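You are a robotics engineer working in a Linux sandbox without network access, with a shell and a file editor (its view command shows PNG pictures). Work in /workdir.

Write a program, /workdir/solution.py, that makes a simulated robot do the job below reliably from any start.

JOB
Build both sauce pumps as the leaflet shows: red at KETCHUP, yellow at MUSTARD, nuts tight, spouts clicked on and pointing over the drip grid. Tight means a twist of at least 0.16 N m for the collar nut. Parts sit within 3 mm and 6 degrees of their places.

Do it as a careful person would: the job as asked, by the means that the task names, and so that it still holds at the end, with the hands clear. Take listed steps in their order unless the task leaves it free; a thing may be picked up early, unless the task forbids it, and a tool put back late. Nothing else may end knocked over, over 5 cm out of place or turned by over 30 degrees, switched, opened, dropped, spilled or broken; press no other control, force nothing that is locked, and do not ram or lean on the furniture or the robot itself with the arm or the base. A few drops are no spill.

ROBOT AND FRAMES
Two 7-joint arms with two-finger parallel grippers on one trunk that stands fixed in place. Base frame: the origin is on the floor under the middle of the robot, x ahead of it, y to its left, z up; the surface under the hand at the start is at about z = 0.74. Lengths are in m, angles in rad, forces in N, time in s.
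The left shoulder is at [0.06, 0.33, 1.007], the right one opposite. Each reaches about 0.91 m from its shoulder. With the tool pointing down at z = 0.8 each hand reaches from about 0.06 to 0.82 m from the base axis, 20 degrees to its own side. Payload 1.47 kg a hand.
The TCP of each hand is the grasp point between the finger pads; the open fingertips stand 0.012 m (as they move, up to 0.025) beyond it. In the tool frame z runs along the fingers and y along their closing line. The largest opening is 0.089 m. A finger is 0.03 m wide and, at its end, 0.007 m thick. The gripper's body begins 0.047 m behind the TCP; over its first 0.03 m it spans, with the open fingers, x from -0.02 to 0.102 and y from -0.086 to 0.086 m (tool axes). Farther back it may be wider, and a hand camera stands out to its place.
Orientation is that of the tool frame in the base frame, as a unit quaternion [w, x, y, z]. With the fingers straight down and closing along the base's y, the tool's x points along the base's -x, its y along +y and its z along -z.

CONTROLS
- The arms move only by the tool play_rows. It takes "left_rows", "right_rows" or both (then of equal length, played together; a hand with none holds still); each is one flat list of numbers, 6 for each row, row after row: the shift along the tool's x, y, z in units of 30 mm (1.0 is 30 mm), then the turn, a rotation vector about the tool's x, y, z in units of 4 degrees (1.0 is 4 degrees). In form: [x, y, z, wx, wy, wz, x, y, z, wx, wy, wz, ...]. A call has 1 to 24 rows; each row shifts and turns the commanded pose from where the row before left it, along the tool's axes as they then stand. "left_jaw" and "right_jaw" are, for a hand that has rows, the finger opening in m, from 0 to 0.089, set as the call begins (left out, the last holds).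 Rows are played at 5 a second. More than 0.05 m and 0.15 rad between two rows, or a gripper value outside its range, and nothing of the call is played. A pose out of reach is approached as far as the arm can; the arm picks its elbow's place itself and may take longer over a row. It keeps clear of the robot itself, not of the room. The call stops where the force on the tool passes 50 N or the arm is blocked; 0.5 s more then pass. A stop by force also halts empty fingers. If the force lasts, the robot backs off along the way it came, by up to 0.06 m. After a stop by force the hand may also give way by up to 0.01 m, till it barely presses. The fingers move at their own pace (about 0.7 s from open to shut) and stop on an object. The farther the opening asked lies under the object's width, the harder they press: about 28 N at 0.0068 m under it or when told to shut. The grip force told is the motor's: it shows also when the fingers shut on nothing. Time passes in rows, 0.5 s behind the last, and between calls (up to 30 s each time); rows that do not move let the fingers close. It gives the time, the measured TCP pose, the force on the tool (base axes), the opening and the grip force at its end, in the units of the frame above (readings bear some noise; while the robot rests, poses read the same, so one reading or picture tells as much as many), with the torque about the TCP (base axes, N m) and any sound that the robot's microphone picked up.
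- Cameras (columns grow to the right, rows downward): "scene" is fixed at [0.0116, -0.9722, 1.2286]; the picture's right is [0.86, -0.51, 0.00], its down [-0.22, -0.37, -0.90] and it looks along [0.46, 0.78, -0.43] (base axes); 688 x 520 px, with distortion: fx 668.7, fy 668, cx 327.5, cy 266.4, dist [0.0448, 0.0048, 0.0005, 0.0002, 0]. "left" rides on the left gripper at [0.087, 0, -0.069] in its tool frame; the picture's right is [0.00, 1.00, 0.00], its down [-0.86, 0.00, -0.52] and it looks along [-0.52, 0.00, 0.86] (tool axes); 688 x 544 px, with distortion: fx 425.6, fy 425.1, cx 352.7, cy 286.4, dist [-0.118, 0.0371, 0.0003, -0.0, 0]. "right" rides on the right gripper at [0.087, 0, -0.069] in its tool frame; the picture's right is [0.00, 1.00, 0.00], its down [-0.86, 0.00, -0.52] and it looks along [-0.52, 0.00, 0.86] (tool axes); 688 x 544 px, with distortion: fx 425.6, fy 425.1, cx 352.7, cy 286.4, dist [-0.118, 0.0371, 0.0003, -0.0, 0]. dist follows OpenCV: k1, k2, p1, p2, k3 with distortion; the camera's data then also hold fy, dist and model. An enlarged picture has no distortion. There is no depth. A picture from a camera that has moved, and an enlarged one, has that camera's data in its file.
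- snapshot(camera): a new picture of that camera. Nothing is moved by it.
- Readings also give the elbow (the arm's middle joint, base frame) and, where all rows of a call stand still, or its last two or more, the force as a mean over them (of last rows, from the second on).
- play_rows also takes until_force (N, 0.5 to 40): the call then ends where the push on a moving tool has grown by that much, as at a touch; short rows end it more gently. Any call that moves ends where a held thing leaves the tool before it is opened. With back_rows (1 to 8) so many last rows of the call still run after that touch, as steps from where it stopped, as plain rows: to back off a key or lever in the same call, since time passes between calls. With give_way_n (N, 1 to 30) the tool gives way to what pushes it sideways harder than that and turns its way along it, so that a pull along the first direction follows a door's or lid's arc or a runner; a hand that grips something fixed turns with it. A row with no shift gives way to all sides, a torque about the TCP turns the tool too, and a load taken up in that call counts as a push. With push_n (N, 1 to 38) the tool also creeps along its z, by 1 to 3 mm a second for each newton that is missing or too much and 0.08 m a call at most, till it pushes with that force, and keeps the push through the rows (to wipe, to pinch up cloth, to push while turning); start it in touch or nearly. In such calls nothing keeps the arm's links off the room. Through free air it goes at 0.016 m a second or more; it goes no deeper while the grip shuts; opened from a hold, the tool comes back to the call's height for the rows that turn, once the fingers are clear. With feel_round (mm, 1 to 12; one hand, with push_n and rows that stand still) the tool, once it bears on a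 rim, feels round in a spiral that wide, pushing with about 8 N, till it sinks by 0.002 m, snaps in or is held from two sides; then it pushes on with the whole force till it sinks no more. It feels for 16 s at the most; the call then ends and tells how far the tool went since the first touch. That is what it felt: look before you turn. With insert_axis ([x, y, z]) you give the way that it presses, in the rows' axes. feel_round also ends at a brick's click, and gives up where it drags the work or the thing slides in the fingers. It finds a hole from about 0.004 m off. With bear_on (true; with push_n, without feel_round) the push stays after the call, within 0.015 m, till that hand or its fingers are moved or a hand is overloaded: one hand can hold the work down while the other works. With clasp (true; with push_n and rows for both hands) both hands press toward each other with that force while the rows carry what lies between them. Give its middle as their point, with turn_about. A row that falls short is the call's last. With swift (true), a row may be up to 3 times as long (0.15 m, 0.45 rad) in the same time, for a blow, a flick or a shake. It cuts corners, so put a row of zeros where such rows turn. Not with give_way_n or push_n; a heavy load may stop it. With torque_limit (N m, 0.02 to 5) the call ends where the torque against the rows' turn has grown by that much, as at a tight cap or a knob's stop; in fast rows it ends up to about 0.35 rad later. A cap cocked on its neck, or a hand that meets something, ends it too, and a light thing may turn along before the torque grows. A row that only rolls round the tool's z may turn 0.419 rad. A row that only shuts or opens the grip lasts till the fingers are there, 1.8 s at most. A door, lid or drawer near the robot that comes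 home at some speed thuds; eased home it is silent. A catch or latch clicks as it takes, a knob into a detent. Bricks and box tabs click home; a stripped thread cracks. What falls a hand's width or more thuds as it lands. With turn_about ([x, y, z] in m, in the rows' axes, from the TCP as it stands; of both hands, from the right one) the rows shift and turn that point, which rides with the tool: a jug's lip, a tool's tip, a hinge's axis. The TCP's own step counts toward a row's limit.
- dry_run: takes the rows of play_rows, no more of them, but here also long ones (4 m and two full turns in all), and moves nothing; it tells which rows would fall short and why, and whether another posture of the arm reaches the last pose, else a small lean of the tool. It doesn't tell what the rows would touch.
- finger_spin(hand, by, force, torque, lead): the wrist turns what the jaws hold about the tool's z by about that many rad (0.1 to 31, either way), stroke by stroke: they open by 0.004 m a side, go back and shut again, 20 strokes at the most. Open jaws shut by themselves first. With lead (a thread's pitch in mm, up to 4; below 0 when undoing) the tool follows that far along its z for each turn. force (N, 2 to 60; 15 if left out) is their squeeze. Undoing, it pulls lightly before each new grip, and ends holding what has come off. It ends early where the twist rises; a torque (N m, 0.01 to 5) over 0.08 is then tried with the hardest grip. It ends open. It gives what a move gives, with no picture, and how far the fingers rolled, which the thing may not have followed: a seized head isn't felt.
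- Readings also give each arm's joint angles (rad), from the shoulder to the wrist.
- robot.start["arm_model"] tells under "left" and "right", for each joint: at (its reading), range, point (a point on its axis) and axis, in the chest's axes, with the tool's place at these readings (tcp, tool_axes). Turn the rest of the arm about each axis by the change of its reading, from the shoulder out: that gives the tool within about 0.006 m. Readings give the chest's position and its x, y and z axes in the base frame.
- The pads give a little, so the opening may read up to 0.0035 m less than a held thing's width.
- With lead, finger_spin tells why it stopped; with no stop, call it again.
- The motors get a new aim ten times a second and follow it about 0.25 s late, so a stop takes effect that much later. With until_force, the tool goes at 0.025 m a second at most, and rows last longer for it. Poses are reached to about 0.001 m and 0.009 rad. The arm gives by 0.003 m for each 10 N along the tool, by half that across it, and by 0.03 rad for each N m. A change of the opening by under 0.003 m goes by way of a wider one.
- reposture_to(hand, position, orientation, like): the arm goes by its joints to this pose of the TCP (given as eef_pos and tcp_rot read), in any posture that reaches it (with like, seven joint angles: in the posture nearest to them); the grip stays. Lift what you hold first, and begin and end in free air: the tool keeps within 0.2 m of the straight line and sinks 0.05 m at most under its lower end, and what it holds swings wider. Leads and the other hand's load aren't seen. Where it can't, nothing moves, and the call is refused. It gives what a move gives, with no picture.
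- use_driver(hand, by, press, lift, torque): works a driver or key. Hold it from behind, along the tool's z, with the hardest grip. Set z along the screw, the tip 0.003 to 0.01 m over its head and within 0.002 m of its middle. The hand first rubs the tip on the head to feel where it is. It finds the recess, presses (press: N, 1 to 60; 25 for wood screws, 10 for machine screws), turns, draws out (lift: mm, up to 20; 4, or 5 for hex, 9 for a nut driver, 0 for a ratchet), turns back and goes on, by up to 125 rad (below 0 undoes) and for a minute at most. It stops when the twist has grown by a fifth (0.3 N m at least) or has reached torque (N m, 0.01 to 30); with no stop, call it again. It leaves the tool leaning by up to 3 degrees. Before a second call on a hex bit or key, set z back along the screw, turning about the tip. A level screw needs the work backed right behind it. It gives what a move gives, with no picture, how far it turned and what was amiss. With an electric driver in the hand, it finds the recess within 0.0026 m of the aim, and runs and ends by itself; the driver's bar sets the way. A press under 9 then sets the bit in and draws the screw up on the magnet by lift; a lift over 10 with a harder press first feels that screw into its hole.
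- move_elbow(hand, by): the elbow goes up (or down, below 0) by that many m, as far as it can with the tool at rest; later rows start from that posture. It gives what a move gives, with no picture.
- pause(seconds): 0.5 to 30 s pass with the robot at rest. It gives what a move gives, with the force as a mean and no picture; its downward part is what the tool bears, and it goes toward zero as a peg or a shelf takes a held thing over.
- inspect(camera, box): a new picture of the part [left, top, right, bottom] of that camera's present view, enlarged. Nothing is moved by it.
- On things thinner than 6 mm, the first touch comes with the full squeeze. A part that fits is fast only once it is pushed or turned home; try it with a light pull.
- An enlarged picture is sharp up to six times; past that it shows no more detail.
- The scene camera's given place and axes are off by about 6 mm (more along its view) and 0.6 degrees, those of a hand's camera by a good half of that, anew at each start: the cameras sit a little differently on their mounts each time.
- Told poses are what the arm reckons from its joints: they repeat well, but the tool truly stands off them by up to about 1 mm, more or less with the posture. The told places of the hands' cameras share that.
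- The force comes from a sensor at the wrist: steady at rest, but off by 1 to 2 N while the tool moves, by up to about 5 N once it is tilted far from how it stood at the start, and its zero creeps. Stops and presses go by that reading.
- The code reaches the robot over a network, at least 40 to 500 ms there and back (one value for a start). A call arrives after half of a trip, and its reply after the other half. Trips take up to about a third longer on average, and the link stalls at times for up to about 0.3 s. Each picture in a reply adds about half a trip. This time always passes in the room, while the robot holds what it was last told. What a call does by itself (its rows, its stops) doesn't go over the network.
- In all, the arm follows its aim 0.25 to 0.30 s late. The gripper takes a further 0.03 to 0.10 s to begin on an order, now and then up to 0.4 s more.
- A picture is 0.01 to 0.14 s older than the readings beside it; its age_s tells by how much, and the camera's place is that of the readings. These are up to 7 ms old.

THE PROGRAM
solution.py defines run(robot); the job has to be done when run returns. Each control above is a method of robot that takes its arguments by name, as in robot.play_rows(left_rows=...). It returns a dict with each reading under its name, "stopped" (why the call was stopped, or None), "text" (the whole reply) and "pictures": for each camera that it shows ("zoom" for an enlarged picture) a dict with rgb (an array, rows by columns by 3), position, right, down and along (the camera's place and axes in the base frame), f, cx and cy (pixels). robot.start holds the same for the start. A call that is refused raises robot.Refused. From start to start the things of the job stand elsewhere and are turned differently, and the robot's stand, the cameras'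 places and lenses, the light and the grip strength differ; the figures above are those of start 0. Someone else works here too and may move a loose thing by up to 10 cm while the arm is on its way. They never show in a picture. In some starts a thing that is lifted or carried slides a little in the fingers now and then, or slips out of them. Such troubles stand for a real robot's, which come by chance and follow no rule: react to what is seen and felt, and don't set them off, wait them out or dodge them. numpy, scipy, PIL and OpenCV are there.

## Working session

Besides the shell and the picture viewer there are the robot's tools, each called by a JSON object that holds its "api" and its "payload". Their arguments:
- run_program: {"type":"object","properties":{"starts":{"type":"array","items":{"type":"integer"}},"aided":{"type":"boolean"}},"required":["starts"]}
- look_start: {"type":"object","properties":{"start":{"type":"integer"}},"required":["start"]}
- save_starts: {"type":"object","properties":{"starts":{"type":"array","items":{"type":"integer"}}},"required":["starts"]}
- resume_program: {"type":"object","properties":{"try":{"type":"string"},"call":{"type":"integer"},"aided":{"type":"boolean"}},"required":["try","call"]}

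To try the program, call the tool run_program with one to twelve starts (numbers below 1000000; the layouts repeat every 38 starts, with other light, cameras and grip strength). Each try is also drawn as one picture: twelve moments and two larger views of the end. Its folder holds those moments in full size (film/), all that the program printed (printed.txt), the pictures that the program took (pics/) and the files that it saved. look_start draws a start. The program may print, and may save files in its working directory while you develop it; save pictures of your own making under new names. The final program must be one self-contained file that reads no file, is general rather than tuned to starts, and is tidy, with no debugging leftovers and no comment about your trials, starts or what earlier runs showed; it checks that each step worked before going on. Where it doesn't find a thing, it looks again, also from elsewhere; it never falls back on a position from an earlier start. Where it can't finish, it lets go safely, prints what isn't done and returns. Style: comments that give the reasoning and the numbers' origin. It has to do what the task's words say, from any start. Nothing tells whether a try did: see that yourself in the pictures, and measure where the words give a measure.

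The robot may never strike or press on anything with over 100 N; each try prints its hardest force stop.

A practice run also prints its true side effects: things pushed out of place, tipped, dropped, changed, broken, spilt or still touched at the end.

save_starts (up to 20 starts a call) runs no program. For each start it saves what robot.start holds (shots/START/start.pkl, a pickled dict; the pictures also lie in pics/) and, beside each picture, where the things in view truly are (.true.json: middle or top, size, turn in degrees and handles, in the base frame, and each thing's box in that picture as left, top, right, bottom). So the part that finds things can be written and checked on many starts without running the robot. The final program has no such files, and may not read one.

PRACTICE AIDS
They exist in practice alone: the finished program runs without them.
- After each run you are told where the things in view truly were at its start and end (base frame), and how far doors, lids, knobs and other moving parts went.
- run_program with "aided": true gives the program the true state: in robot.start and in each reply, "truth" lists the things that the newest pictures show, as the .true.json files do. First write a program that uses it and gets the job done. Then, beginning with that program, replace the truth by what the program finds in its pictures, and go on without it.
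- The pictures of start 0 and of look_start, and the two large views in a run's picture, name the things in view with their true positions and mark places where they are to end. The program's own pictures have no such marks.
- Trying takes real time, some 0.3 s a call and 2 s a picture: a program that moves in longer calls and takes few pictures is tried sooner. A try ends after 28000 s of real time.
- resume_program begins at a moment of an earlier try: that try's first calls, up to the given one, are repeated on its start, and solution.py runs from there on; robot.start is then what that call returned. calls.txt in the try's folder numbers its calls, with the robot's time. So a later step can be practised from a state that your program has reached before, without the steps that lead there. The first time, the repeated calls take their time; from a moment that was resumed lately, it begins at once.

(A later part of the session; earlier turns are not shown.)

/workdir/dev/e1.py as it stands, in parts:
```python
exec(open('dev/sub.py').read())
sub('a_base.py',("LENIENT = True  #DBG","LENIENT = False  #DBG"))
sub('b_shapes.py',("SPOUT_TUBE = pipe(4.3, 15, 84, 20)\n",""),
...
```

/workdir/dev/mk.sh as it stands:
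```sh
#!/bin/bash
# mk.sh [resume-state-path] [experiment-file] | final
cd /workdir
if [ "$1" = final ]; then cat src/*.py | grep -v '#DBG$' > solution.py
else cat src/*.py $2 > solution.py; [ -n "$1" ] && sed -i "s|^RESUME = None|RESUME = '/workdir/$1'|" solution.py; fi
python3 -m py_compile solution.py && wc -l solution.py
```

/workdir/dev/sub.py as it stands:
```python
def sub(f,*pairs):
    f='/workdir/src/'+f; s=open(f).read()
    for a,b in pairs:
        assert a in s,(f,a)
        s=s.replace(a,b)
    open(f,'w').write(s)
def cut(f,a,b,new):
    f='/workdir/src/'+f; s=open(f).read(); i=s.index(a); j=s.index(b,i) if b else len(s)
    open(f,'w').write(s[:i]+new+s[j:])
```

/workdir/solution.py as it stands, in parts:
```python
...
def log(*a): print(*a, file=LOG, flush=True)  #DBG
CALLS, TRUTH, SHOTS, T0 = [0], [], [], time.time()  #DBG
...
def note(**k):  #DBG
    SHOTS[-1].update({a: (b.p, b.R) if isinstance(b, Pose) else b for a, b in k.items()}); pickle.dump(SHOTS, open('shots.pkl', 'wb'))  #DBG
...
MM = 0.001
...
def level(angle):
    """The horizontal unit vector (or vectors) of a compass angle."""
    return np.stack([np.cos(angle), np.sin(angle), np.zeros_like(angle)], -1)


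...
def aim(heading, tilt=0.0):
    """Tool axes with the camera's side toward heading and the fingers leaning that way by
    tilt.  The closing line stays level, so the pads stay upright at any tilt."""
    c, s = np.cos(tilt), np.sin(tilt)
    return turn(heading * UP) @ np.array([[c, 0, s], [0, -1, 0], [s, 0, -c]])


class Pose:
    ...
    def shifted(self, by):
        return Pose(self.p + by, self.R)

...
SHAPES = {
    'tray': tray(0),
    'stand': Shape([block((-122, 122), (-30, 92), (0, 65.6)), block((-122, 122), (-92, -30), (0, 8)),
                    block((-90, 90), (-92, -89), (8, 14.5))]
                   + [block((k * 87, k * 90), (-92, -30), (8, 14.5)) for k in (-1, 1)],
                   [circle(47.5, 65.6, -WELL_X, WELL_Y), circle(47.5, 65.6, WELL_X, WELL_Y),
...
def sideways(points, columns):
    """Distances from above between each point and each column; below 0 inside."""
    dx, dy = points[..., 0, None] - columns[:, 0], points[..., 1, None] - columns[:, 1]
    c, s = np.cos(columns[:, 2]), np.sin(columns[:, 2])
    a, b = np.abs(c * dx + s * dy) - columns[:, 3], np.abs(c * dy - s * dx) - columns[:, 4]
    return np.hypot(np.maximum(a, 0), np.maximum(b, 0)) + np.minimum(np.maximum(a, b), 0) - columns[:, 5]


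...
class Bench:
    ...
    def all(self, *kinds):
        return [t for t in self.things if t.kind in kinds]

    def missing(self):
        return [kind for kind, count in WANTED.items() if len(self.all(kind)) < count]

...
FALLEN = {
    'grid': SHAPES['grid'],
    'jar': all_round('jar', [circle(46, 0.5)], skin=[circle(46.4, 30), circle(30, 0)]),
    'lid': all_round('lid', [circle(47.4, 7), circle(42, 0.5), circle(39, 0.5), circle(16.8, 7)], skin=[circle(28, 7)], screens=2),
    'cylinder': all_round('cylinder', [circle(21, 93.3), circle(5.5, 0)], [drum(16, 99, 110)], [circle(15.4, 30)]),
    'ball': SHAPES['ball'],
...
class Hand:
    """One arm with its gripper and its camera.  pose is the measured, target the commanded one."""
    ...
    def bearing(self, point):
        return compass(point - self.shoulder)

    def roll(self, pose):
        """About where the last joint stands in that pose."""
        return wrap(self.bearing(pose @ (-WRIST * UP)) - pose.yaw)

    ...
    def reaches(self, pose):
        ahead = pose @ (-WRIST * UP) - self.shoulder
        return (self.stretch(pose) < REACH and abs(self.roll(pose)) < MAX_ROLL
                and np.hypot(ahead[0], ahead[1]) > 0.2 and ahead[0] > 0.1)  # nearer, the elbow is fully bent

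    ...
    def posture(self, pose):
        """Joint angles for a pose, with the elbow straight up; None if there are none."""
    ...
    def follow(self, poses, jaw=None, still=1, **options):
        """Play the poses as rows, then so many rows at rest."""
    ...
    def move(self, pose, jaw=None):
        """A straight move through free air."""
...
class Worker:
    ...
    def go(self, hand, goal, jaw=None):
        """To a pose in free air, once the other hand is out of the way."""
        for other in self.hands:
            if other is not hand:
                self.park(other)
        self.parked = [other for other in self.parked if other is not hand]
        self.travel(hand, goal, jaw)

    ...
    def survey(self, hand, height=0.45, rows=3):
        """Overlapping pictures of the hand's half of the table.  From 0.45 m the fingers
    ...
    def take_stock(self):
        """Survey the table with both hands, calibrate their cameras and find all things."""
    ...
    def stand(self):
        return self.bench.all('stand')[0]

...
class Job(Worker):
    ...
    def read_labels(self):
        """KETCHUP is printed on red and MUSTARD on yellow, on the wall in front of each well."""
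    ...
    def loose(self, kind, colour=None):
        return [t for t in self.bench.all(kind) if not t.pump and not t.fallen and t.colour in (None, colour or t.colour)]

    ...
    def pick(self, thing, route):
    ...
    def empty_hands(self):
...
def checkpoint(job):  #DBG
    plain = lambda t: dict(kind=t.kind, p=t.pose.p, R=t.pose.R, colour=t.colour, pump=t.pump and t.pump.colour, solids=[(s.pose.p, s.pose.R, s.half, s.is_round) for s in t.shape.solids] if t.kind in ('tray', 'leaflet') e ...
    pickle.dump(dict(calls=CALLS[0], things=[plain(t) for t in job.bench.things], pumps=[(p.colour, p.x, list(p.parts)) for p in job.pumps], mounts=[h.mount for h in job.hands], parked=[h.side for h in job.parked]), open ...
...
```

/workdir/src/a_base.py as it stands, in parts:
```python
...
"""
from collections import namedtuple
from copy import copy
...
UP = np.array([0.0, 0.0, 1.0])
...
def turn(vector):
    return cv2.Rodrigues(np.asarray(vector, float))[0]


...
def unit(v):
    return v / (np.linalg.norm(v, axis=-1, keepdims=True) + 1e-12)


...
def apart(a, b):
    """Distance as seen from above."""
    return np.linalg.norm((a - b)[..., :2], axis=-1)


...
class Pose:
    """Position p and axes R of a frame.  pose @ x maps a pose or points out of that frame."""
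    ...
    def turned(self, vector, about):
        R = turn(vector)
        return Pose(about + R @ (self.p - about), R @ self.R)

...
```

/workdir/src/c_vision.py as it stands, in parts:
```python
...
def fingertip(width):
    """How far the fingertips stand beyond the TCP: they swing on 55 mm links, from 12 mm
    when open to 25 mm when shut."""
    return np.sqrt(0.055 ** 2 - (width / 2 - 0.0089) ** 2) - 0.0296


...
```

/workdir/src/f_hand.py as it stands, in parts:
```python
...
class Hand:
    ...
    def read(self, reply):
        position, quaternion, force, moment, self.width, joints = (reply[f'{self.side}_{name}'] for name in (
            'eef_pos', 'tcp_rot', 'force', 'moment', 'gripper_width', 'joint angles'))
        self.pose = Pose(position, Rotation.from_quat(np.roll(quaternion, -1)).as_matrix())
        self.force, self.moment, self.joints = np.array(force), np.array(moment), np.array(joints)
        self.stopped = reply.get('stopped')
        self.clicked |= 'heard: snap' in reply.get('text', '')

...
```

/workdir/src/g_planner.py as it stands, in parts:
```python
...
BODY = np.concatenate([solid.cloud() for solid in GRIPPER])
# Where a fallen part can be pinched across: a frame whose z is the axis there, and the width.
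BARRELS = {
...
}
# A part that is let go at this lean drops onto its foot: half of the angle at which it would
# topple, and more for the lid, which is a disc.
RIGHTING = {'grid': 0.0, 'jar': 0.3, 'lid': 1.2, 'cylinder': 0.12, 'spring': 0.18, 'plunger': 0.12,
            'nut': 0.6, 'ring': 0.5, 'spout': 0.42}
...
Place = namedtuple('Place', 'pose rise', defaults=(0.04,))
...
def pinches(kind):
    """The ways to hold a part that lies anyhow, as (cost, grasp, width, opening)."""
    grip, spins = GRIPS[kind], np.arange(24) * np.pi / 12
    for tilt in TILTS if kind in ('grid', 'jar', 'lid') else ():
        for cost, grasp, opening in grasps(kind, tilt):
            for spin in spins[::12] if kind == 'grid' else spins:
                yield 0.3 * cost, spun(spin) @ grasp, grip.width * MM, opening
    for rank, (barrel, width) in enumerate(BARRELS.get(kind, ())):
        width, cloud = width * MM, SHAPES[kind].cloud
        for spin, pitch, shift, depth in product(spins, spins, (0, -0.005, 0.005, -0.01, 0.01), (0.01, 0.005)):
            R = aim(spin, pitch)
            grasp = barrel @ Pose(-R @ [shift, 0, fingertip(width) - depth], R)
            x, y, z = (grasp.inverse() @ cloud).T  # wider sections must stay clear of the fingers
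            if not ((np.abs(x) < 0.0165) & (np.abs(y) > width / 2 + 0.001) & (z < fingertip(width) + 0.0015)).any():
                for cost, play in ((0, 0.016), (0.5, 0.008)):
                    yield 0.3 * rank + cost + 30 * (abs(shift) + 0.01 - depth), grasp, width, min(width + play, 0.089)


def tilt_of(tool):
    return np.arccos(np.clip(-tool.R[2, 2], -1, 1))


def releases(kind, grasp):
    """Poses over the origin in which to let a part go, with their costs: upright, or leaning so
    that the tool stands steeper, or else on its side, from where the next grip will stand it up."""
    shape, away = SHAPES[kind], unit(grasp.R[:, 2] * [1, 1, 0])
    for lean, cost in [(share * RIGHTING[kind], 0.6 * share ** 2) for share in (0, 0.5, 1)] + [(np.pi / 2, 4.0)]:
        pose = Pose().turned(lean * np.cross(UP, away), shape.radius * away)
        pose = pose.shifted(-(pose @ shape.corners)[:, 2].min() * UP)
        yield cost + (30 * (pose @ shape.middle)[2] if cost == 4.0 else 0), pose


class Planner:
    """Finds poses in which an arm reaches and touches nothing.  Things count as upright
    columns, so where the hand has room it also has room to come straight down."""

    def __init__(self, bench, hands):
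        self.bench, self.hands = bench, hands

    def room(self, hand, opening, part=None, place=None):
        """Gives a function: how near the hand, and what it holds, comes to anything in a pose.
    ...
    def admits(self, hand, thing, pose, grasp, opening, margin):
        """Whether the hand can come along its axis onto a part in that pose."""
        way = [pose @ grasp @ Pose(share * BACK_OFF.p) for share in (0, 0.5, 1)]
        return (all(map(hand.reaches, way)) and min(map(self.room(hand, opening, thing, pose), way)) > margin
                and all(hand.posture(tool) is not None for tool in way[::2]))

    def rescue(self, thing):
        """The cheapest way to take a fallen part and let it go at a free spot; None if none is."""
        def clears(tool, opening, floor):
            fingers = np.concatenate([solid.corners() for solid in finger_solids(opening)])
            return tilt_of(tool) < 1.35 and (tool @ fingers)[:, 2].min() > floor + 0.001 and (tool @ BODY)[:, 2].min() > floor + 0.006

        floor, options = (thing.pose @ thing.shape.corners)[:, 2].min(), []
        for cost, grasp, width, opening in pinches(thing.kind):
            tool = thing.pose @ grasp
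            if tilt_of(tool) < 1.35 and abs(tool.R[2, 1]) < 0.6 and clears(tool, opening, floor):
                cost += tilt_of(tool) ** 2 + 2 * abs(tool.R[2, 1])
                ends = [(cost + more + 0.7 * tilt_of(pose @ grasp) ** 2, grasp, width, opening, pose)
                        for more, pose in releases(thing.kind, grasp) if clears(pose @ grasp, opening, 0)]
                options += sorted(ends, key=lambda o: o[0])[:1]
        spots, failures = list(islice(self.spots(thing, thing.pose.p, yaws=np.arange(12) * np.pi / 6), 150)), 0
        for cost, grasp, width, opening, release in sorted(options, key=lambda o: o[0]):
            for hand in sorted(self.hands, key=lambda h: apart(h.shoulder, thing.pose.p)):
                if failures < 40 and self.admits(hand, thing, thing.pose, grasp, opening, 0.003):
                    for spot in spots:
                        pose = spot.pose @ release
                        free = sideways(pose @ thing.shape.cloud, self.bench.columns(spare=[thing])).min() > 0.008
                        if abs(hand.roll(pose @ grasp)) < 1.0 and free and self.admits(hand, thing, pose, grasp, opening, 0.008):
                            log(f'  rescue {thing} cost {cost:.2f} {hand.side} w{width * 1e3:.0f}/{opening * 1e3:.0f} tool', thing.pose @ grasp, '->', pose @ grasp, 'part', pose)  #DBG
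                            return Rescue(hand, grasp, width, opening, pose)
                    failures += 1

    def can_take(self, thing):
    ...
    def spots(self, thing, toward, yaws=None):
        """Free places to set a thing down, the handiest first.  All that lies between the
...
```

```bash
            log('  above', hand.pose @ hand.hold, versus(hand.thing, hand.pose @ hand.hold))  #DBG
            home, hand.clicked = (above @ hand.hold.inverse()).shifted(-goal.rise * UP), False
            if self.press_home(hand, hand.aimed(home)):
                for force in (10.0, 20.0) if kind == 'spout' else ():
                    if not hand.clicked:
                        hand.lower(hand.target.shifted(-0.01 * UP), force, 0.01)
                return self.centre(hand, pump)
            hand.move(hand.target.at_height(home.p[2] + goal.rise))
        raise Setback(f'the {hand.thing} does not go in')

''')
sub('h_work.py',('''        """Follow a slide in the fingers.  Under 1.5 mm the picture is no surer than the grip."""''','''        """Follow a slide in the fingers, and tell of it.  Under 1.5 mm the grip is the surer."""'''),
("                hand.hold = hold","                hand.hold = hold\n                return True\n        return False"))
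sub('e1_bench.py',("        self.pump = None  # the pump that it has been built into\n","        self.pump = None     # the pump that it has been built into\n        self.missed = False  # whether the last grip at it failed\n"))
sub('i_job.py',("""        self.pick(thing, route)
        self.insert(pump, route)
        self.let_go(route.hand, route.opening)
        if not self.check_seat(route.hand, thing, pump):
""","""        hand, sighted = route.hand, self.sight_seat(kind, pump, route)
        try:
            self.pick(thing, route)
            self.insert(pump, route, sighted)
        except Slip:  # over its seat it may have dropped home, but a spout would not be clicked on
            if kind == 'spout' or apart((hand.pose @ hand.hold).p, self.goal(kind, pump).pose.p) > 0.03:
                raise
        self.let_go(hand, route.opening)
        if not self.check_seat(hand, thing, pump):
"""),
("""    def fit_part(self, kind, pump):
""","""    def fit_part(self, kind, pump):
        for thing in [t for t in self.bench.all(*RIGHTING) if t.fallen and not t.pump]:
            if rescue := self.planner.rescue(thing):
                return self.stand_up(thing, rescue)
            if other := self.planner.blocker(thing):
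                return self.relay(other, pump)
"""),
("if not t.pump and t.colour in (None, colour or t.colour)]","if not t.pump and not t.fallen and t.colour in (None, colour or t.colour)]"),
("""            if hand.thing and hand.width < 0.5 * GRIPS[hand.thing.kind].width * MM:
""","""            if hand.has_lost_hold():
"""),
("""            raise Setback(f'no {kind} was found')""","""            self.last_seen = self.stand.pose.p
            raise Setback(f'no {kind} stands ready')"""))
cut('i_job.py','    def follow_stand(','    # Going on after','''    def follow_stand(self, hand):
        twin, recess = copy(self.stand), self.seat('grid', self.pumps[0], 15).p
        if self.measure(hand, self.stand, aim(hand.bearing(recess), 0.4), recess):
            now, self.stand.pose = self.stand.pose, twin.pose
            self.shift_stand(now)

''')
sub('i_job.py',("twin, recess = copy(self.stand), ","before, recess = self.stand.pose, "),("self.stand.pose, twin.pose","self.stand.pose, before"))
cut('g_planner.py','    def blocker(','    def spots(','''    def can_take(self, thing):
        return self.rescue(thing) if thing.fallen else self.route(thing, Place(thing.pose), None)

    def blocker(self, thing):
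        """The loose neighbour without which a hand could get at the part, if there is one."""
        loose = [t for t in self.bench.all(*GRIPS) if not t.pump and not t.fallen and t is not thing]
        for other in sorted(loose, key=lambda t: apart(t.pose.p, thing.pose.p))[:4]:
            without = Planner(Bench(t for t in self.bench.things if t is not other), self.hands)
            if without.can_take(thing) and self.can_take(other):
                return other

''')
EOF
dev/mk.sh; cat > dev/t26.py <<'EOF'
exec(open('/workdir/dev/off2.py').read())
job=loadstate(sys.argv[1],int(sys.argv[2])); rng=np.random.default_rng(1)
REST={'cylinder':[(1.52,0)],'spring':[(1.57,0)],'plunger':[(1.64,0)],'nut':[(1.57,0),(3.14,0)],'ring':[(1.57,0)],'jar':[(1.57,0),(0.2,0)],'lid':[(3.14,0),(2.72,0),(0.25,0)],'grid':[(0.2,0)],'spout':[(1.57,0.14),(3.14,0)]}
for kind in sys.argv[3:]:
  for roll,pitch in REST[kind]:
    out=[]
    for k in range(5):
        sh=SHAPES[kind]; S=Searcher(job.bench,[],kind)
        while True:
            R=turn(rng.uniform(0,6.3)*UP)@turn([0,pitch,0])@turn([roll,0,0]); c=np.array([rng.uniform(.38,.72),rng.uniform(-.5,.4),0])
            P=Pose(c-R@sh.middle,R).at_height(job.bench.floor(c)-(sh.corners@R[2]).min())
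            if sideways(P@sh.cloud,job.bench.columns()).min()>0.002: break
        if kind not in PERIOD: P=P@spun(compass(P.R[2]))
        t=Thing(kind,P); job.bench.things.append(t); t0=time.time(); print(kind,roll,P,end=' '); r=job.planner.rescue(t); job.bench.things.remove(t)
        if not r: print('NONE',end=' ')
        print(f'{time.time()-t0:.1f}s') if not r or time.time()-t0>8 else 0
EOF
timeout 550 python3 dev/t26.py 028_start4 540 cylinder spring plunger nut ring | cut -c1-230
```

```text
2227 solution.py
cylinder 1.52 [707.8 -425.7 760.3 y-85.3 t87.1]   rescue cylinder cost 4.63 right w31/47 tool [702.7 -364.7 778.4 y-85.3 t2.9] -> [508.5 -448.1 780.0 y-60.0 t0.0] part [539.5 -501.8 765.0 y-60.0 t90.0]
cylinder 1.52 [410.0 -190.6 756.3 y-106.3 t87.1]   rescue cylinder cost 0.99 right w31/47 tool [429.3 -124.6 772.8 y73.7 t27.1] -> [478.7 -246.5 808.5 y30.0 t60.0] part [490.0 -240.0 739.0 y-150.0 t0.0]
cylinder 1.52 [490.4 371.8 756.3 y-168.8 t87.1]   rescue cylinder cost 0.99 left w31/47 tool [557.8 385.2 772.8 y11.2 t27.1] -> [498.7 326.5 808.5 y-30.0 t60.0] part [510.0 320.0 739.0 y150.0 t0.0]
cylinder 1.52 [379.8 363.3 756.3 y-170.1 t87.1]   rescue cylinder cost 0.99 left w31/47 tool [447.5 375.2 772.8 y9.9 t27.1] -> [477.0 180.0 812.5 y-0.0 t60.0] part [490.0 180.0 743.0 y180.0 t0.0]
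cylinder 1.52 [425.5 5.8 756.3 y-83.7 t87.1]   rescue cylinder cost 1.72 left w31/47 tool [413.2 76.0 776.6 y88.0 t30.6] -> [477.8 132.2 815.0 y-45.0 t60.0] part [490.0 120.0 743.0 y150.0 t0.0]
spring 1.57 [615.0 330.4 751.3 y10.4 t90.0]   rescue spring cost 1.40 left w22/38 tool [574.8 323.1 769.3 y10.4 t45.0] -> [530.0 165.9 787.3 y-90.0 t39.8] part [530.0 180.0 745.0 y-90.0 t5.2]
spring 1.57 [555.5 150.8 755.3 y-86.1 t90.0]   rescue spring cost 1.34 left w22/38 tool [553.1 186.5 775.5 y93.9 t30.0] -> [512.6 170.1 779.8 y-30.0 t60.0] part [530.0 160.0 744.0 y150.0 t0.0]
spring 1.57 [382.5 279.4 751.3 y159.1 t90.0]   rescue spring cost 1.41 left w22/38 tool [415.4 266.8 771.0 y-20.9 t15.0] -> [473.6 120.0 781.9 y-0.0 t69.8] part [490.0 120.0 745.0 y180.0 t5.2]
spring 1.57 [355.7 77.0 751.3 y-171.1 t90.0]   rescue spring cost 1.34 left w22/38 tool [391.1 82.5 771.5 y8.9 t30.0] -> [399.9 37.4 775.8 y-60.0 t60.0] part [410.0 20.0 740.0 y120.0 t0.0]
spring 1.57 [436.9 -39.6 751.3 y77.8 t90.0]   rescue spring cost 1.34 right w22/38 tool [429.3 -74.6 771.5 y-102.2 t30.0] -> [449.9 -160.0 775.8 y-0.0 t60.0] part [470.0 -160.0 740.0 y180.0 t0.0]
plunger 1.64 [601.3 376.5 752.9 y-81.2 t86.0]   rescue plunger cost 1.95 left w12/28 tool [607.7 335.2 771.0 y-81.2 t19.0] -> [594.0 349.2 782.3 y-30.0 t71.6] part [610.0 340.0 740.7 y150.0 t3.4]
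plunger 1.64 [464.6 -189.5 752.9 y-30.6 t86.0]   rescue plunger cost 1.95 right w12/28 tool [500.6 -210.8 771.0 y-30.6 t19.0] -> [491.6 -140.0 782.3 y-0.0 t71.6] part [510.0 -140.0 740.7 y180.0 t3.4]
plunger 1.64 [487.5 -160.8 752.9 y159.5 t86.0]   rescue plunger cost 1.57 right w12/28 tool [426.6 -138.1 771.1 y159.5 t34.0] -> [467.4 -180.0 803.5 y-0.0 t60.0] part [490.0 -180.0 740.0 y180.0 t0.0]
plunger 1.64 [467.4 -71.1 752.9 y-87.9 t86.0]   rescue plunger cost 1.57 right w12/28 tool [469.8 -136.0 771.1 y-87.9 t34.0] -> [447.4 -160.0 803.5 y-0.0 t60.0] part [470.0 -160.0 740.0 y180.0 t0.0]
plunger 1.64 [471.2 -176.9 752.9 y161.9 t86.0]   rescue plunger cost 1.57 right w12/28 tool [409.5 -156.7 771.1 y161.9 t34.0] -> [487.4 -220.0 803.5 y-0.0 t60.0] part [510.0 -220.0 740.0 y180.0 t0.0]
nut 1.57 [670.5 145.7 766.0 y-58.3 t90.0]   rescue nut cost 1.26 left w44/60 tool [665.5 153.8 779.9 y121.7 t0.0] -> [508.1 -178.9 768.1 y-30.0 t55.6] part [513.3 -181.9 752.4 y150.0 t34.4]
nut 1.57 [525.4 -175.4 762.0 y-138.2 t90.0]   rescue nut cost 2.00 right w44/60 tool [529.2 -165.4 780.2 y41.8 t15.0] -> [503.8 -178.4 770.8 y-15.0 t55.6] part [513.7 -181.0 752.3 y-177.0 t34.4]
nut 1.57 [443.0 -237.3 762.0 y129.6 t90.0]   rescue nut cost 0.93 right w44/60 tool [455.4 -252.1 771.8 y129.6 t45.0] -> [492.7 -500.0 771.9 y0.0 t27.8] part [489.0 -500.0 750.5 y0.0 t17.2]
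nut 1.57 [592.5 326.6 762.0 y4.1 t90.0]   rescue nut cost 1.23 left w44/60 tool [573.2 325.2 778.9 y4.1 t45.0] -> [510.0 150.6 773.9 y-90.0 t27.8] part [510.0 161.0 750.5 y-90.0 t17.2]
nut 1.57 [518.5 -225.0 762.0 y78.3 t90.0]   rescue nut cost 0.93 right w44/60 tool [514.6 -243.9 771.8 y78.3 t45.0] -> [510.0 -522.7 771.9 y-90.0 t27.8] part [510.0 -519.0 750.5 y-90.0 t17.2]
nut 3.14 [422.3 160.2 759.0 y-144.3 t0.1]   rescue nut cost 6.00 left w44/60 tool [417.3 159.7 768.4 y-174.2 t29.9] -> [481.0 -186.3 766.9 y-30.0 t60.0] part [489.1 -191.0 761.8 y60.0 t90.0]
nut 3.14 [512.6 377.2 759.0 y-146.3 t0.1]   rescue nut cost 6.24 left w44/60 tool [506.0 375.0 765.1 y18.7 t59.9] -> [518.8 331.2 768.8 y-45.0 t30.0] part [514.4 335.6 761.8 y-135.0 t90.0]
15.5s
nut 3.14 [514.5 346.8 759.0 y21.5 t0.1]   rescue nut cost 6.00 right w44/60 tool [510.4 343.8 768.4 y-143.5 t30.1] -> [738.9 128.9 770.9 y45.0 t60.0] part [745.6 135.6 765.8 y135.0 t90.0]
11.1s
nut 3.14 [716.0 182.5 763.0 y-17.4 t0.1]   rescue nut cost 6.40 left w44/60 tool [716.4 193.8 771.6 y-92.5 t60.0] -> [500.5 150.5 777.2 y45.0 t30.0] part [494.4 144.4 765.8 y135.0 t90.0]
8.2s
nut 3.14 [551.3 -485.0 763.0 y47.7 t0.1]   rescue nut cost 6.00 right w44/60 tool [547.0 -487.7 772.4 y-147.3 t30.1] -> [502.2 -476.7 770.9 y15.0 t60.0] part [511.3 -474.3 765.8 y-75.0 t90.0]
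ring 1.57 [389.6 -221.0 751.0 y56.7 t90.0]   rescue ring cost 1.43 right w22/38 tool [380.2 -235.3 769.4 y-123.3 t15.0] -> [423.4 -160.0 769.1 y-0.0 t46.4] part [431.3 -160.0 745.3 y180.0 t28.6]
ring 1.57 [469.1 271.1 755.0 y90.6 t90.0] NONE 2.8s
ring 1.57 [658.4 61.8 755.0 y-51.4 t90.0]   rescue ring cost 4.90 left w22/38 tool [656.8 63.8 777.3 y-51.4 t15.0] -> [696.4 80.0 777.3 y0.0 t15.0] part [699.0 80.0 755.0 y0.0 t90.0]
ring 1.57 [450.6 10.7 751.0 y136.1 t90.0] NONE 2.9s
ring 1.57 [644.7 39.3 755.0 y-130.0 t90.0] NONE 2.9s
```

```bash
cd /workdir; python3 - <<'EOF'
exec(open('/workdir/dev/sub.py').read())
cut('g_planner.py','# Where a fallen part can be pinched','# A part that is let go','''# Where a fallen part can be pinched: a frame across whose z the fingers close, and the width.
CROSSWISE = turn([0, np.pi / 2, 0])
BARRELS = {
    'lid': [(Pose(0.003 * UP), 84)],
    'cylinder': [(Pose(z * UP), 31) for z in (0.062, 0.04)],
    'spring': [(Pose(z * UP), 22.5) for z in (0.03, 0.042)],
    'plunger': [(Pose(z * UP), 12) for z in (0.062, 0.04, 0.08)],
    'nut': [(Pose(0.0095 * UP), 43.5), (Pose(0.0095 * UP, CROSSWISE), 19)],
    'ring': [(Pose(0.007 * UP), 22), (Pose(0.007 * UP, CROSSWISE), 14)],
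    'spout': [(Pose(0.015 * UP), 34), (Pose([0.04, 0, 0.02025], CROSSWISE), 9.3), (Pose(0.015 * UP, CROSSWISE), 30)],
}
''')
sub('g_planner.py',("            if not ((np.abs(x) < 0.0165) & (np.abs(y) > width / 2 + 0.001) & (z < fingertip(width) + 0.0015)).any():","            if not ((np.abs(x) < 0.0165) & (np.abs(y) > width / 2 + 0.001) & (z < fingertip(width) + 0.0015)).any():"),
("(0, -0.005, 0.005, -0.01, 0.01), (0.01, 0.005)):","(0, -0.006, 0.006, -0.011, 0.011), (0.01, 0.004)):"))
EOF
timeout 550 python3 dev/t26.py 028_start4 540 ring jar lid grid spout | cut -c1-230
```

```text
ring 1.57 [703.7 -377.2 755.0 y-85.3 t90.0]   rescue ring cost 4.33 right w22/38 tool [703.2 -370.3 770.4 y-85.3 t0.0] -> [692.0 -380.0 770.4 y0.0 t0.0] part [699.0 -380.0 755.0 y0.0 t90.0]
ring 1.57 [488.1 -112.3 751.0 y72.4 t90.0]   rescue ring cost 1.49 right w22/38 tool [482.6 -129.8 770.1 y-107.6 t15.0] -> [463.4 -160.0 770.5 y-0.0 t46.4] part [471.3 -160.0 745.3 y180.0 t28.6]
ring 1.57 [525.3 -2.0 751.0 y28.8 t90.0]   rescue ring cost 1.49 left w22/38 tool [509.2 -10.8 770.1 y-151.2 t15.0] -> [524.3 163.3 774.5 y-30.0 t46.4] part [531.2 159.3 749.3 y150.0 t28.6]
ring 1.57 [635.0 -8.8 751.0 y99.9 t90.0]   rescue ring cost 4.81 right w22/38 tool [634.2 -4.5 770.1 y99.9 t15.0] -> [630.0 -6.7 770.1 y90.0 t15.0] part [630.0 -11.0 751.0 y90.0 t90.0]
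ring 1.57 [423.6 -143.9 751.0 y-106.3 t90.0]   rescue ring cost 1.49 right w22/38 tool [428.7 -126.3 770.1 y73.7 t15.0] -> [443.4 -140.0 770.5 y-0.0 t46.4] part [451.3 -140.0 745.3 y180.0 t28.6]
jar 1.57 [495.9 372.9 786.4 y-168.8 t90.0] NONE 0.5s
jar 1.57 [385.4 364.3 786.4 y-170.1 t90.0]   rescue jar cost 1.72 left w6/30 tool [497.9 339.7 800.6 y9.9 t47.0] -> [465.1 130.4 850.6 y-60.0 t43.0] part [510.0 140.0 744.0 y120.0 t0.0]
jar 1.57 [333.0 73.4 786.4 y-171.1 t90.0]   rescue jar cost 1.68 left w6/30 tool [432.1 133.2 797.3 y-171.1 t55.6] -> [520.9 96.3 851.2 y0.0 t34.4] part [510.0 140.0 744.0 y0.0 t0.0]
jar 1.57 [441.7 -17.1 786.4 y77.8 t90.0]   rescue jar cost 1.72 right w6/30 tool [376.6 -112.1 800.6 y-102.2 t47.0] -> [519.6 95.1 850.6 y30.0 t43.0] part [510.0 140.0 744.0 y-150.0 t0.0]
jar 1.57 [487.6 -160.8 786.4 y-20.5 t90.0]   rescue jar cost 1.68 left w6/30 tool [402.4 -82.5 797.3 y-20.5 t55.6] -> [497.5 183.3 851.2 y30.0 t34.4] part [510.0 140.0 744.0 y30.0 t0.0]
jar 0.2 [433.2 -164.5 749.2 y-18.1 t11.5]   rescue jar cost 0.04 right w6/30 tool [400.2 -199.7 850.2 y-18.1 t11.5] -> [710.0 -423.7 847.1 y0.0 t0.0] part [710.0 -380.0 744.0 y0.0 t0.0]
jar 0.2 [520.9 382.7 749.2 y33.7 t11.5]   rescue jar cost 0.04 left w6/30 tool [528.1 335.0 850.2 y33.7 t11.5] -> [510.0 96.3 847.1 y0.0 t0.0] part [510.0 140.0 744.0 y0.0 t0.0]
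jar 0.2 [505.2 343.2 749.2 y-158.5 t11.5]   rescue jar cost 0.04 left w6/30 tool [540.3 310.1 850.2 y21.5 t11.5] -> [472.2 118.2 847.1 y-60.0 t0.0] part [510.0 140.0 744.0 y120.0 t0.0]
jar 0.2 [706.5 185.4 753.2 y162.6 t11.5]   rescue jar cost 0.27 left w6/30 tool [703.4 142.1 858.4 y-32.2 t3.9] -> [679.2 149.0 849.0 y-45.0 t8.6] part [710.0 180.0 744.0 y150.0 t0.0]
jar 0.2 [391.2 -218.5 749.2 y56.7 t11.5]   rescue jar cost 0.04 right w6/30 tool [416.4 -259.7 850.2 y56.7 t11.5] -> [470.0 -263.7 843.1 y0.0 t0.0] part [470.0 -220.0 740.0 y0.0 t0.0]
lid 3.14 [433.9 356.8 762.0 y116.0 t0.1] NONE 0.4s
lid 3.14 [533.4 361.5 762.0 y103.8 t0.1] NONE 0.4s
lid 3.14 [699.2 -479.6 766.0 y-145.0 t0.1] NONE 0.4s
lid 3.14 [386.7 -426.3 762.0 y49.2 t0.1] NONE 0.5s
lid 3.14 [402.3 368.0 762.0 y-81.4 t0.1] NONE 0.4s
lid 2.72 [406.7 -350.2 769.4 y-177.4 t24.2] NONE 0.4s
lid 2.72 [468.1 -143.9 769.4 y133.9 t24.2] NONE 0.4s
lid 2.72 [711.0 -494.6 773.4 y-40.3 t24.2] NONE 0.4s
lid 2.72 [396.5 73.0 769.4 y42.1 t24.2] NONE 0.4s
lid 2.72 [401.4 247.1 769.4 y-149.3 t24.2] NONE 0.4s
lid 0.25 [696.7 99.0 754.4 y23.4 t14.3]   rescue lid cost 0.06 left w46/58 tool [688.6 95.6 788.8 y23.4 t14.3] -> [710.0 100.0 779.6 y0.0 t0.0] part [710.0 100.0 744.0 y0.0 t0.0]
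lid 0.25 [420.5 366.8 750.4 y-115.6 t14.3]   rescue lid cost 0.06 left w46/58 tool [424.3 374.7 784.8 y-115.6 t14.3] -> [510.0 140.0 779.6 y0.0 t0.0] part [510.0 140.0 744.0 y0.0 t0.0]
lid 0.25 [657.1 384.1 750.4 y71.1 t14.3]   rescue lid cost 0.06 left w46/58 tool [654.3 375.8 784.8 y71.1 t14.3] -> [710.0 220.0 779.6 y0.0 t0.0] part [710.0 220.0 744.0 y0.0 t0.0]
lid 0.25 [699.4 364.9 750.4 y-166.6 t14.3]   rescue lid cost 0.17 left w46/58 tool [715.4 368.7 784.9 y13.4 t5.7] -> [713.7 213.6 781.5 y-60.0 t8.6] part [710.0 220.0 744.0 y120.0 t0.0]
lid 0.25 [497.8 374.5 750.4 y-125.2 t14.3]   rescue lid cost 0.06 left w46/58 tool [502.9 381.7 784.8 y-125.2 t14.3] -> [510.0 140.0 779.6 y0.0 t0.0] part [510.0 140.0 744.0 y0.0 t0.0]
grid 0.2 [450.5 393.8 745.4 y33.1 t11.5]   rescue grid cost 0.04 left w32/35 tool [454.2 388.2 778.7 y123.1 t11.5] -> [730.0 180.0 777.9 y-0.0 t0.0] part [730.0 180.0 744.0 y-90.0 t0.0]
grid 0.2 [487.8 -174.8 745.4 y-86.7 t11.5]   rescue grid cost 0.04 right w32/35 tool [481.1 -175.2 778.7 y3.3 t11.5] -> [490.0 -180.0 773.9 y-0.0 t0.0] part [490.0 -180.0 740.0 y-90.0 t0.0]
grid 0.2 [709.4 186.2 749.4 y-102.2 t11.5]   rescue grid cost 0.04 left w32/35 tool [702.8 187.6 782.7 y-12.2 t11.5] -> [730.0 180.0 777.9 y-0.0 t0.0] part [730.0 180.0 744.0 y-90.0 t0.0]
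grid 0.2 [435.9 -218.6 745.4 y7.3 t11.5]   rescue grid cost 0.04 right w32/35 tool [436.8 -225.2 778.7 y97.3 t11.5] -> [730.0 -420.0 777.9 y-0.0 t0.0] part [730.0 -420.0 744.0 y-90.0 t0.0]
grid 0.2 [503.7 -421.5 749.4 y-90.7 t11.5]   rescue grid cost 0.04 right w32/35 tool [496.9 -421.5 782.7 y-0.7 t11.5] -> [510.0 -440.0 777.9 y-0.0 t0.0] part [510.0 -440.0 744.0 y-90.0 t0.0]
spout 1.57 [503.3 111.0 760.7 y133.7 t90.0]   rescue spout cost 2.41 left w9/25 tool [496.7 155.2 776.3 y133.7 t16.9] -> [704.0 146.8 782.8 y-0.0 t50.9] part [670.0 138.5 750.9 y-0.0 t24.1]
spout 1.57 [703.5 333.1 756.7 y117.8 t90.0]   rescue spout cost 2.41 left w9/25 tool [709.2 377.4 772.3 y117.8 t16.9] -> [724.0 86.8 782.8 y-0.0 t50.9] part [690.0 78.5 750.9 y-0.0 t24.1]
spout 1.57 [361.7 259.8 756.7 y-1.8 t90.0]   rescue spout cost 2.41 left w9/25 tool [397.4 232.9 772.3 y-1.8 t16.9] -> [452.9 -46.1 778.8 y-60.0 t50.9] part [428.7 -20.7 746.9 y-60.0 t24.1]
spout 1.57 [661.6 169.9 760.7 y-22.4 t90.0]   rescue spout cost 2.41 left w9/25 tool [685.6 132.2 776.3 y-22.4 t16.9] -> [704.0 146.8 782.8 y-0.0 t50.9] part [670.0 138.5 750.9 y-0.0 t24.1]
spout 1.57 [652.9 173.1 760.7 y34.1 t90.0]   rescue spout cost 2.42 left w9/25 tool [703.0 175.7 776.2 y30.2 t16.2] -> [712.3 125.8 778.5 y-17.0 t51.5] part [669.6 138.6 750.8 y-28.7 t24.1]
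spout 3.14 [389.1 -463.0 769.8 y63.4 t0.1]   rescue spout cost 6.10 right w34/50 tool [394.8 -471.7 772.9 y-56.6 t29.9] -> [503.9 -500.0 800.4 y-0.0 t60.0] part [506.9 -500.0 790.0 y90.0 t90.0]
spout 3.14 [457.0 -23.5 769.8 y-173.1 t0.1]   rescue spout cost 6.10 right w34/50 tool [461.1 -13.9 772.9 y66.9 t29.9] -> [502.0 126.9 800.4 y30.0 t60.0] part [504.6 128.4 790.0 y120.0 t90.0]
spout 3.14 [445.7 408.2 769.8 y-37.0 t0.1]   rescue spout cost 6.10 left w34/50 tool [447.0 418.6 772.8 y83.0 t30.1] -> [502.0 173.1 800.4 y-30.0 t60.0] part [504.6 171.6 790.0 y-120.0 t90.0]
spout 3.14 [479.6 150.4 773.8 y-63.5 t0.1]   rescue spout cost 6.10 left w34/50 tool [469.2 151.1 776.9 y176.6 t29.9] -> [502.0 153.1 800.4 y-30.0 t60.0] part [504.6 151.6 790.0 y60.0 t90.0]
spout 3.14 [492.9 -187.1 769.8 y78.8 t0.1]   rescue spout cost 6.10 left w34/50 tool [483.1 -190.4 772.8 y-161.2 t30.1] -> [496.9 -192.0 796.4 y-60.0 t60.0] part [498.4 -194.6 786.0 y-150.0 t90.0]
```

```bash
cd /workdir; python3 - <<'EOF'
exec(open('/workdir/dev/sub.py').read())
sub('g_planner.py',("'lid': [(Pose(0.003 * UP), 84)],","'lid': [(Pose(), 84)],"),("'lid': 1.2,","'lid': 1.3,"),
("        width, cloud = width * MM, SHAPES[kind].cloud\n","        width, cloud = width * MM, np.r_[SHAPES[kind].cloud, np.concatenate(FALLEN[kind].edges)[:, :3]]\n"),
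("(z < fingertip(width) + 0.0015)).any():","(z < fingertip(width) + 0.001)).any():"),
("(30 * (pose @ shape.middle)[2] if cost == 4.0 else 0)","(30 * pose.p[2] if cost == 4.0 else 0)"))
EOF
dev/mk.sh; timeout 550 python3 dev/t26.py 028_start4 540 lid  | cut -c1-230 | head -10; free -m
cat > dev/x3.py <<'EOF'

def toss(self, kind, chance, tilt):
    for thing in self.loose(kind):
        route = self.planner.route(thing, Place(thing.pose), None, 0.3)
        if route: break
    else: return
    measure, memorise = self.measure, self.memorise
    self.measure = lambda *a: True; self.memorise = lambda *a: 0
    try: self.pick(thing, route)
    finally: self.measure, self.memorise = measure, memorise
    hand = route.hand; room = self.planner.room(hand, route.opening)
    for _ in range(300):
        s = chance.uniform(0.1, 1.0); p = thing.pose.p + s * (self.stand.pose.p - thing.pose.p) + chance.normal(0, 0.03, 3) * [1, 1, 0]
        R = turn(tilt * level(chance.uniform(0, 6.3))) @ aim(hand.bearing(p) + chance.uniform(-1.5, 1.5))
        poses = [Pose(np.r_[p[:2], z], R) for z in np.arange(0.77, 1.0, 0.01)]
        goal = next((g for g in poses if room(g) > 0.025), None)
        if goal and hand.reaches(goal) and hand.posture(goal) is not None and p[0] > 0.42: break
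    self.go(hand, goal)
    log('DROP', thing, hand.pose @ hand.hold)
    p = (hand.pose @ hand.hold).p; hand.thing = None
    hand.follow([], min(route.opening + 0.015, 0.089), still=3)
    hand.move(hand.target.shifted(0.12 * UP))
    return kind, p

def build(self):
    self.take_stock(); self.read_labels()
    seed = int(self.stand.pose.p[0] * 1e3); chance = np.random.default_rng(seed)
    def attempt(f, *a):
        try: return f(*a)
        except Setback as s:
            log('SETBACK', s)
            try: self.empty_hands()
            except Setback as s: log('SETBACK', s)
    kinds = ['cylinder', 'spring', 'plunger', 'nut', 'ring', 'spout', 'lid', 'ball']
    chosen = [kinds[i] for i in chance.permutation(8)[:5]]
    lost = [attempt(toss, self, k, chance, {'nut': 1.15, 'ring': 1.15, 'spout': 1.1, 'lid': 1.2}.get(k, 0.45)) for k in chosen]
    SEEN = {}
    views = []
    call = Hand.call
    def spy(h, *a, **k):
        r = call(h, *a, **k)
        for t in TRUTH: SEEN[t['name'], tuple(np.round(t['centre'], 2))] = t
        return r
    Hand.call = spy
    for hand in sorted(self.hands, key=self.parked.count): views += self.survey(hand)
    Hand.call = call
    log('SEARCH', [v.number for v in views]); note(what='search', seen=list(SEEN.values())); checkpoint(self)
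    for kind, p in filter(None, lost):
        T = [t for t in SEEN.values() if {'lid': 'pump lid', 'ring': 'portion'}.get(kind, kind) in t['name'] and t['centre'][2] > 0.7 and all(np.linalg.norm(o.middle - t['centre']) > 0.012 for o in self.bench.all(kind))]
        log('LOST', kind, [(t['centre'], t['tilt']) for t in T])
        place = np.array(T[0]['centre']) if T else p + 0.015 * UP * 0
        if not T: place[2] = 0.76
        attempt(self.examine, kind, place + chance.normal(0, 0.005, 3) * [1, 1, 0])
    for _ in range(8):
        fallen = [t for t in self.bench.all(*RIGHTING) if t.fallen]
        for thing in fallen:
            if rescue := self.planner.rescue(thing):
                attempt(self.stand_up, thing, rescue); break
            log('NO RESCUE', thing, thing.pose)
        else: break
    log('LEFT', [(str(t), t.pose) for t in self.bench.all(*RIGHTING) if t.fallen], self.bench.missing())
Job.build = build
EOF
cat src/*.py dev/x3.py > solution.py; python3 -m py_compile solution.py
```

```text
2228 solution.py
lid 3.14 [703.2 -370.3 766.0 y94.7 t0.1] NONE 5.6s
lid 3.14 [425.6 -137.2 762.0 y73.7 t0.1]   rescue lid cost 7.21 right w84/89 tool [423.2 -134.7 776.7 y-46.4 t60.0] -> [461.6 -163.6 790.5 y-30.0 t30.0] part [448.9 -156.3 787.1 y60.0 t90.0]
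14.9s
lid 3.14 [544.9 382.7 762.0 y11.2 t0.1] NONE 14.7s
lid 3.14 [434.6 372.9 762.0 y9.9 t0.1] NONE 13.6s
lid 3.14 [382.4 81.1 762.0 y8.9 t0.1]   rescue lid cost 6.98 left w84/89 tool [378.1 80.5 776.5 y8.9 t29.9] -> [490.0 -233.1 783.1 y-90.0 t60.0] part [490.0 -247.5 787.5 y90.0 t90.0]
14.9s
lid 2.72 [432.1 -61.6 769.4 y-102.2 t24.2]   rescue lid cost 2.45 right w84/89 tool [431.1 -58.0 784.0 y-120.6 t40.3] -> [729.7 100.0 786.9 y-0.0 t45.5] part [744.8 100.0 787.5 y114.9 t74.5]
lid 2.72 [685.0 96.5 773.4 y-151.5 t24.2] NONE 13.0s
lid 2.72 [503.7 -212.6 769.4 y-30.6 t24.2]   rescue lid cost 2.18 right w84/89 tool [500.7 -211.9 784.2 y-39.9 t37.0] -> [723.9 -393.9 786.9 y-45.0 t45.5] part [734.6 -404.6 787.5 y90.0 t74.5]
               total        used        free      shared  buff/cache   available
Mem:            3984         349        3581          13         283        3635
Swap:              0           0           0
```

```bash
cd /workdir; python3 - <<'EOF'
exec(open('/workdir/dev/sub.py').read())
cut('g_planner.py','def releases(','class Planner:','''def releases(kind, grasp):
    """Poses over the origin in which to let a part go, with their costs.  Best is upright, or
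    leaning so that the tool stands steeper.  Else on its side or its head, for another grip."""
    shape, away = SHAPES[kind], unit(grasp.R[:, 2] * [1, 1, 0])
    options = [(share * RIGHTING[kind], 0.0, 0.6 * share ** 2) for share in (0, 0.5, 1)] + [(np.pi, 0.0, 9.0)]
    options += [(RIGHTING[kind], 0.012, 1.0)] if kind == 'lid' else [(np.pi / 2, 0.0, 4.0)]  # on edge, the lid would roll
    for lean, drop, cost in options:
        pose = Pose().turned(lean * np.cross(UP, away), shape.radius * away)
        pose = pose.shifted((drop - (pose @ shape.corners)[:, 2].min()) * UP)
        yield cost + (30 * pose.p[2] if cost == 4.0 else 0), pose


''')
sub('g_planner.py',("options += sorted(ends, key=lambda o: o[0])[:1]","options += sorted(ends, key=lambda o: o[0])[:2]"),
("(tool @ BODY)[:, 2].min() > floor + 0.006","(tool @ BODY)[:, 2].min() > floor + 0.008"),
("""        spots, failures = list(islice(self.spots(thing, thing.pose.p, yaws=np.arange(12) * np.pi / 6), 150)), 0
        for cost, grasp, width, opening, release in sorted(options, key=lambda o: o[0]):
            for hand in sorted(self.hands, key=lambda h: apart(h.shoulder, thing.pose.p)):
                if failures < 40 and self.admits(hand, thing, thing.pose, grasp, opening, 0.003):
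                    for spot in spots:
                        pose = spot.pose @ release
                        free = sideways(pose @ thing.shape.cloud, self.bench.columns(spare=[thing])).min() > 0.008
                        if abs(hand.roll(pose @ grasp)) < 1.0 and free and self.admits(hand, thing, pose, grasp, opening, 0.008):
""","""        spots = list(islice(self.spots(thing, thing.pose.p, yaws=np.arange(12) * np.pi / 6), 240))
        columns, failures = self.bench.columns(spare=[thing]), Counter()
        for cost, grasp, width, opening, release in sorted(options, key=lambda o: o[0]):
            for hand in sorted(self.hands, key=lambda h: apart(h.shoulder, thing.pose.p)):
                manner = hand, round(tilt_of(release @ grasp), 1), round(release.R[2, 2], 1)  # like ways fail alike
                if failures[manner] < 3 and self.admits(hand, thing, thing.pose, grasp, opening, 0.003):
                    for pose in (spot.pose @ release for spot in spots):
                        if (abs(hand.roll(pose @ grasp)) < 1.2 and sideways(pose @ thing.shape.cloud, columns).min() > 0.008
                                and self.admits(hand, thing, pose, grasp, opening, 0.007)):
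"""),("                    failures += 1\n","                    failures[manner] += 1\n"))
sub('a_base.py',("from collections import namedtuple","from collections import Counter, namedtuple"))
EOF
dev/mk.sh; timeout 550 python3 dev/t26.py 028_start4 540 lid  | cut -c1-230 | head -16; cat src/*.py dev/x3.py > solution.py; python3 -m py_compile solution.py
```

```text
2231 solution.py
lid 3.14 [703.2 -370.3 766.0 y94.7 t0.1] NONE 3.0s
lid 3.14 [425.6 -137.2 762.0 y73.7 t0.1]   rescue lid cost 9.63 right w84/89 tool [423.3 -144.9 774.8 y-106.3 t14.9] -> [403.0 -180.0 774.8 y0.0 t15.0] part [395.0 -180.0 762.0 y180.0 t0.0]
lid 3.14 [544.9 382.7 762.0 y11.2 t0.1]   rescue lid cost 9.63 left w84/89 tool [537.1 381.1 774.8 y11.2 t14.9] -> [710.0 133.0 778.8 y-90.0 t15.0] part [710.0 125.0 766.0 y-90.0 t0.0]
lid 3.14 [434.6 372.9 762.0 y9.9 t0.1]   rescue lid cost 9.63 left w84/89 tool [426.8 371.6 774.8 y9.9 t14.9] -> [710.0 133.0 778.8 y-90.0 t15.0] part [710.0 125.0 766.0 y-90.0 t0.0]
lid 3.14 [382.4 81.1 762.0 y8.9 t0.1]   rescue lid cost 3.05 right w84/89 tool [385.6 79.9 776.7 y159.0 t59.9] -> [480.1 -182.9 794.9 y-60.0 t45.5] part [472.6 -169.9 795.5 y-125.1 t74.5]
lid 2.72 [432.1 -61.6 769.4 y-102.2 t24.2]   rescue lid cost 2.34 right w84/89 tool [430.1 -62.0 784.4 y71.7 t51.8] -> [704.8 -360.6 790.8 y-75.0 t30.5] part [701.0 -346.4 787.5 y-120.0 t74.5]
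lid 2.72 [685.0 96.5 773.4 y-151.5 t24.2]   rescue lid cost 2.18 left w84/89 tool [688.1 97.1 788.2 y-142.3 t37.0] -> [729.0 105.1 786.9 y15.0 t45.5] part [743.6 109.0 787.5 y-120.0 t74.5]
lid 2.72 [503.7 -212.6 769.4 y-30.6 t24.2]   rescue lid cost 2.18 right w84/89 tool [500.7 -211.9 784.2 y-39.9 t37.0] -> [723.9 -393.9 786.9 y-45.0 t45.5] part [734.6 -404.6 787.5 y90.0 t74.5]
lid 2.72 [444.9 -144.9 769.4 y159.5 t24.2]   rescue lid cost 1.94 right w84/89 tool [447.6 -145.9 784.2 y159.5 t35.8] -> [729.7 -380.0 787.3 y-0.0 t45.5] part [744.8 -380.0 787.9 y-180.0 t74.5]
lid 2.72 [469.1 -116.4 769.4 y-87.9 t24.2]   rescue lid cost 1.94 right w84/89 tool [469.0 -113.6 784.2 y-87.9 t35.8] -> [729.7 100.0 787.3 y-0.0 t45.5] part [744.8 100.0 787.9 y-180.0 t74.5]
lid 0.25 [426.3 -162.2 750.4 y-18.1 t14.3]   rescue lid cost 0.06 right w46/58 tool [418.0 -159.5 784.8 y-18.1 t14.3] -> [490.0 -180.0 775.6 y0.0 t0.0] part [490.0 -180.0 740.0 y0.0 t0.0]
lid 0.25 [447.4 -242.5 750.4 y129.6 t14.3]   rescue lid cost 0.06 right w46/58 tool [453.0 -249.3 784.8 y129.6 t14.3] -> [710.0 -380.0 779.6 y0.0 t0.0] part [710.0 -380.0 744.0 y0.0 t0.0]
lid 0.25 [514.9 378.7 750.4 y33.7 t14.3]   rescue lid cost 0.06 left w46/58 tool [507.6 373.9 784.8 y33.7 t14.3] -> [510.0 140.0 779.6 y0.0 t0.0] part [510.0 140.0 744.0 y0.0 t0.0]
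lid 0.25 [512.0 345.8 750.4 y-158.5 t14.3]   rescue lid cost 0.06 left w46/58 tool [520.1 349.1 784.8 y21.5 t14.3] -> [510.0 140.0 779.6 y-90.0 t0.0] part [510.0 140.0 744.0 y90.0 t0.0]
lid 0.25 [713.4 183.3 754.4 y162.6 t14.3]   rescue lid cost 0.30 left w46/58 tool [725.9 179.4 791.2 y-17.4 t2.9] -> [713.1 178.2 782.9 y-30.0 t17.2] part [710.0 180.0 744.0 y150.0 t0.0]
```

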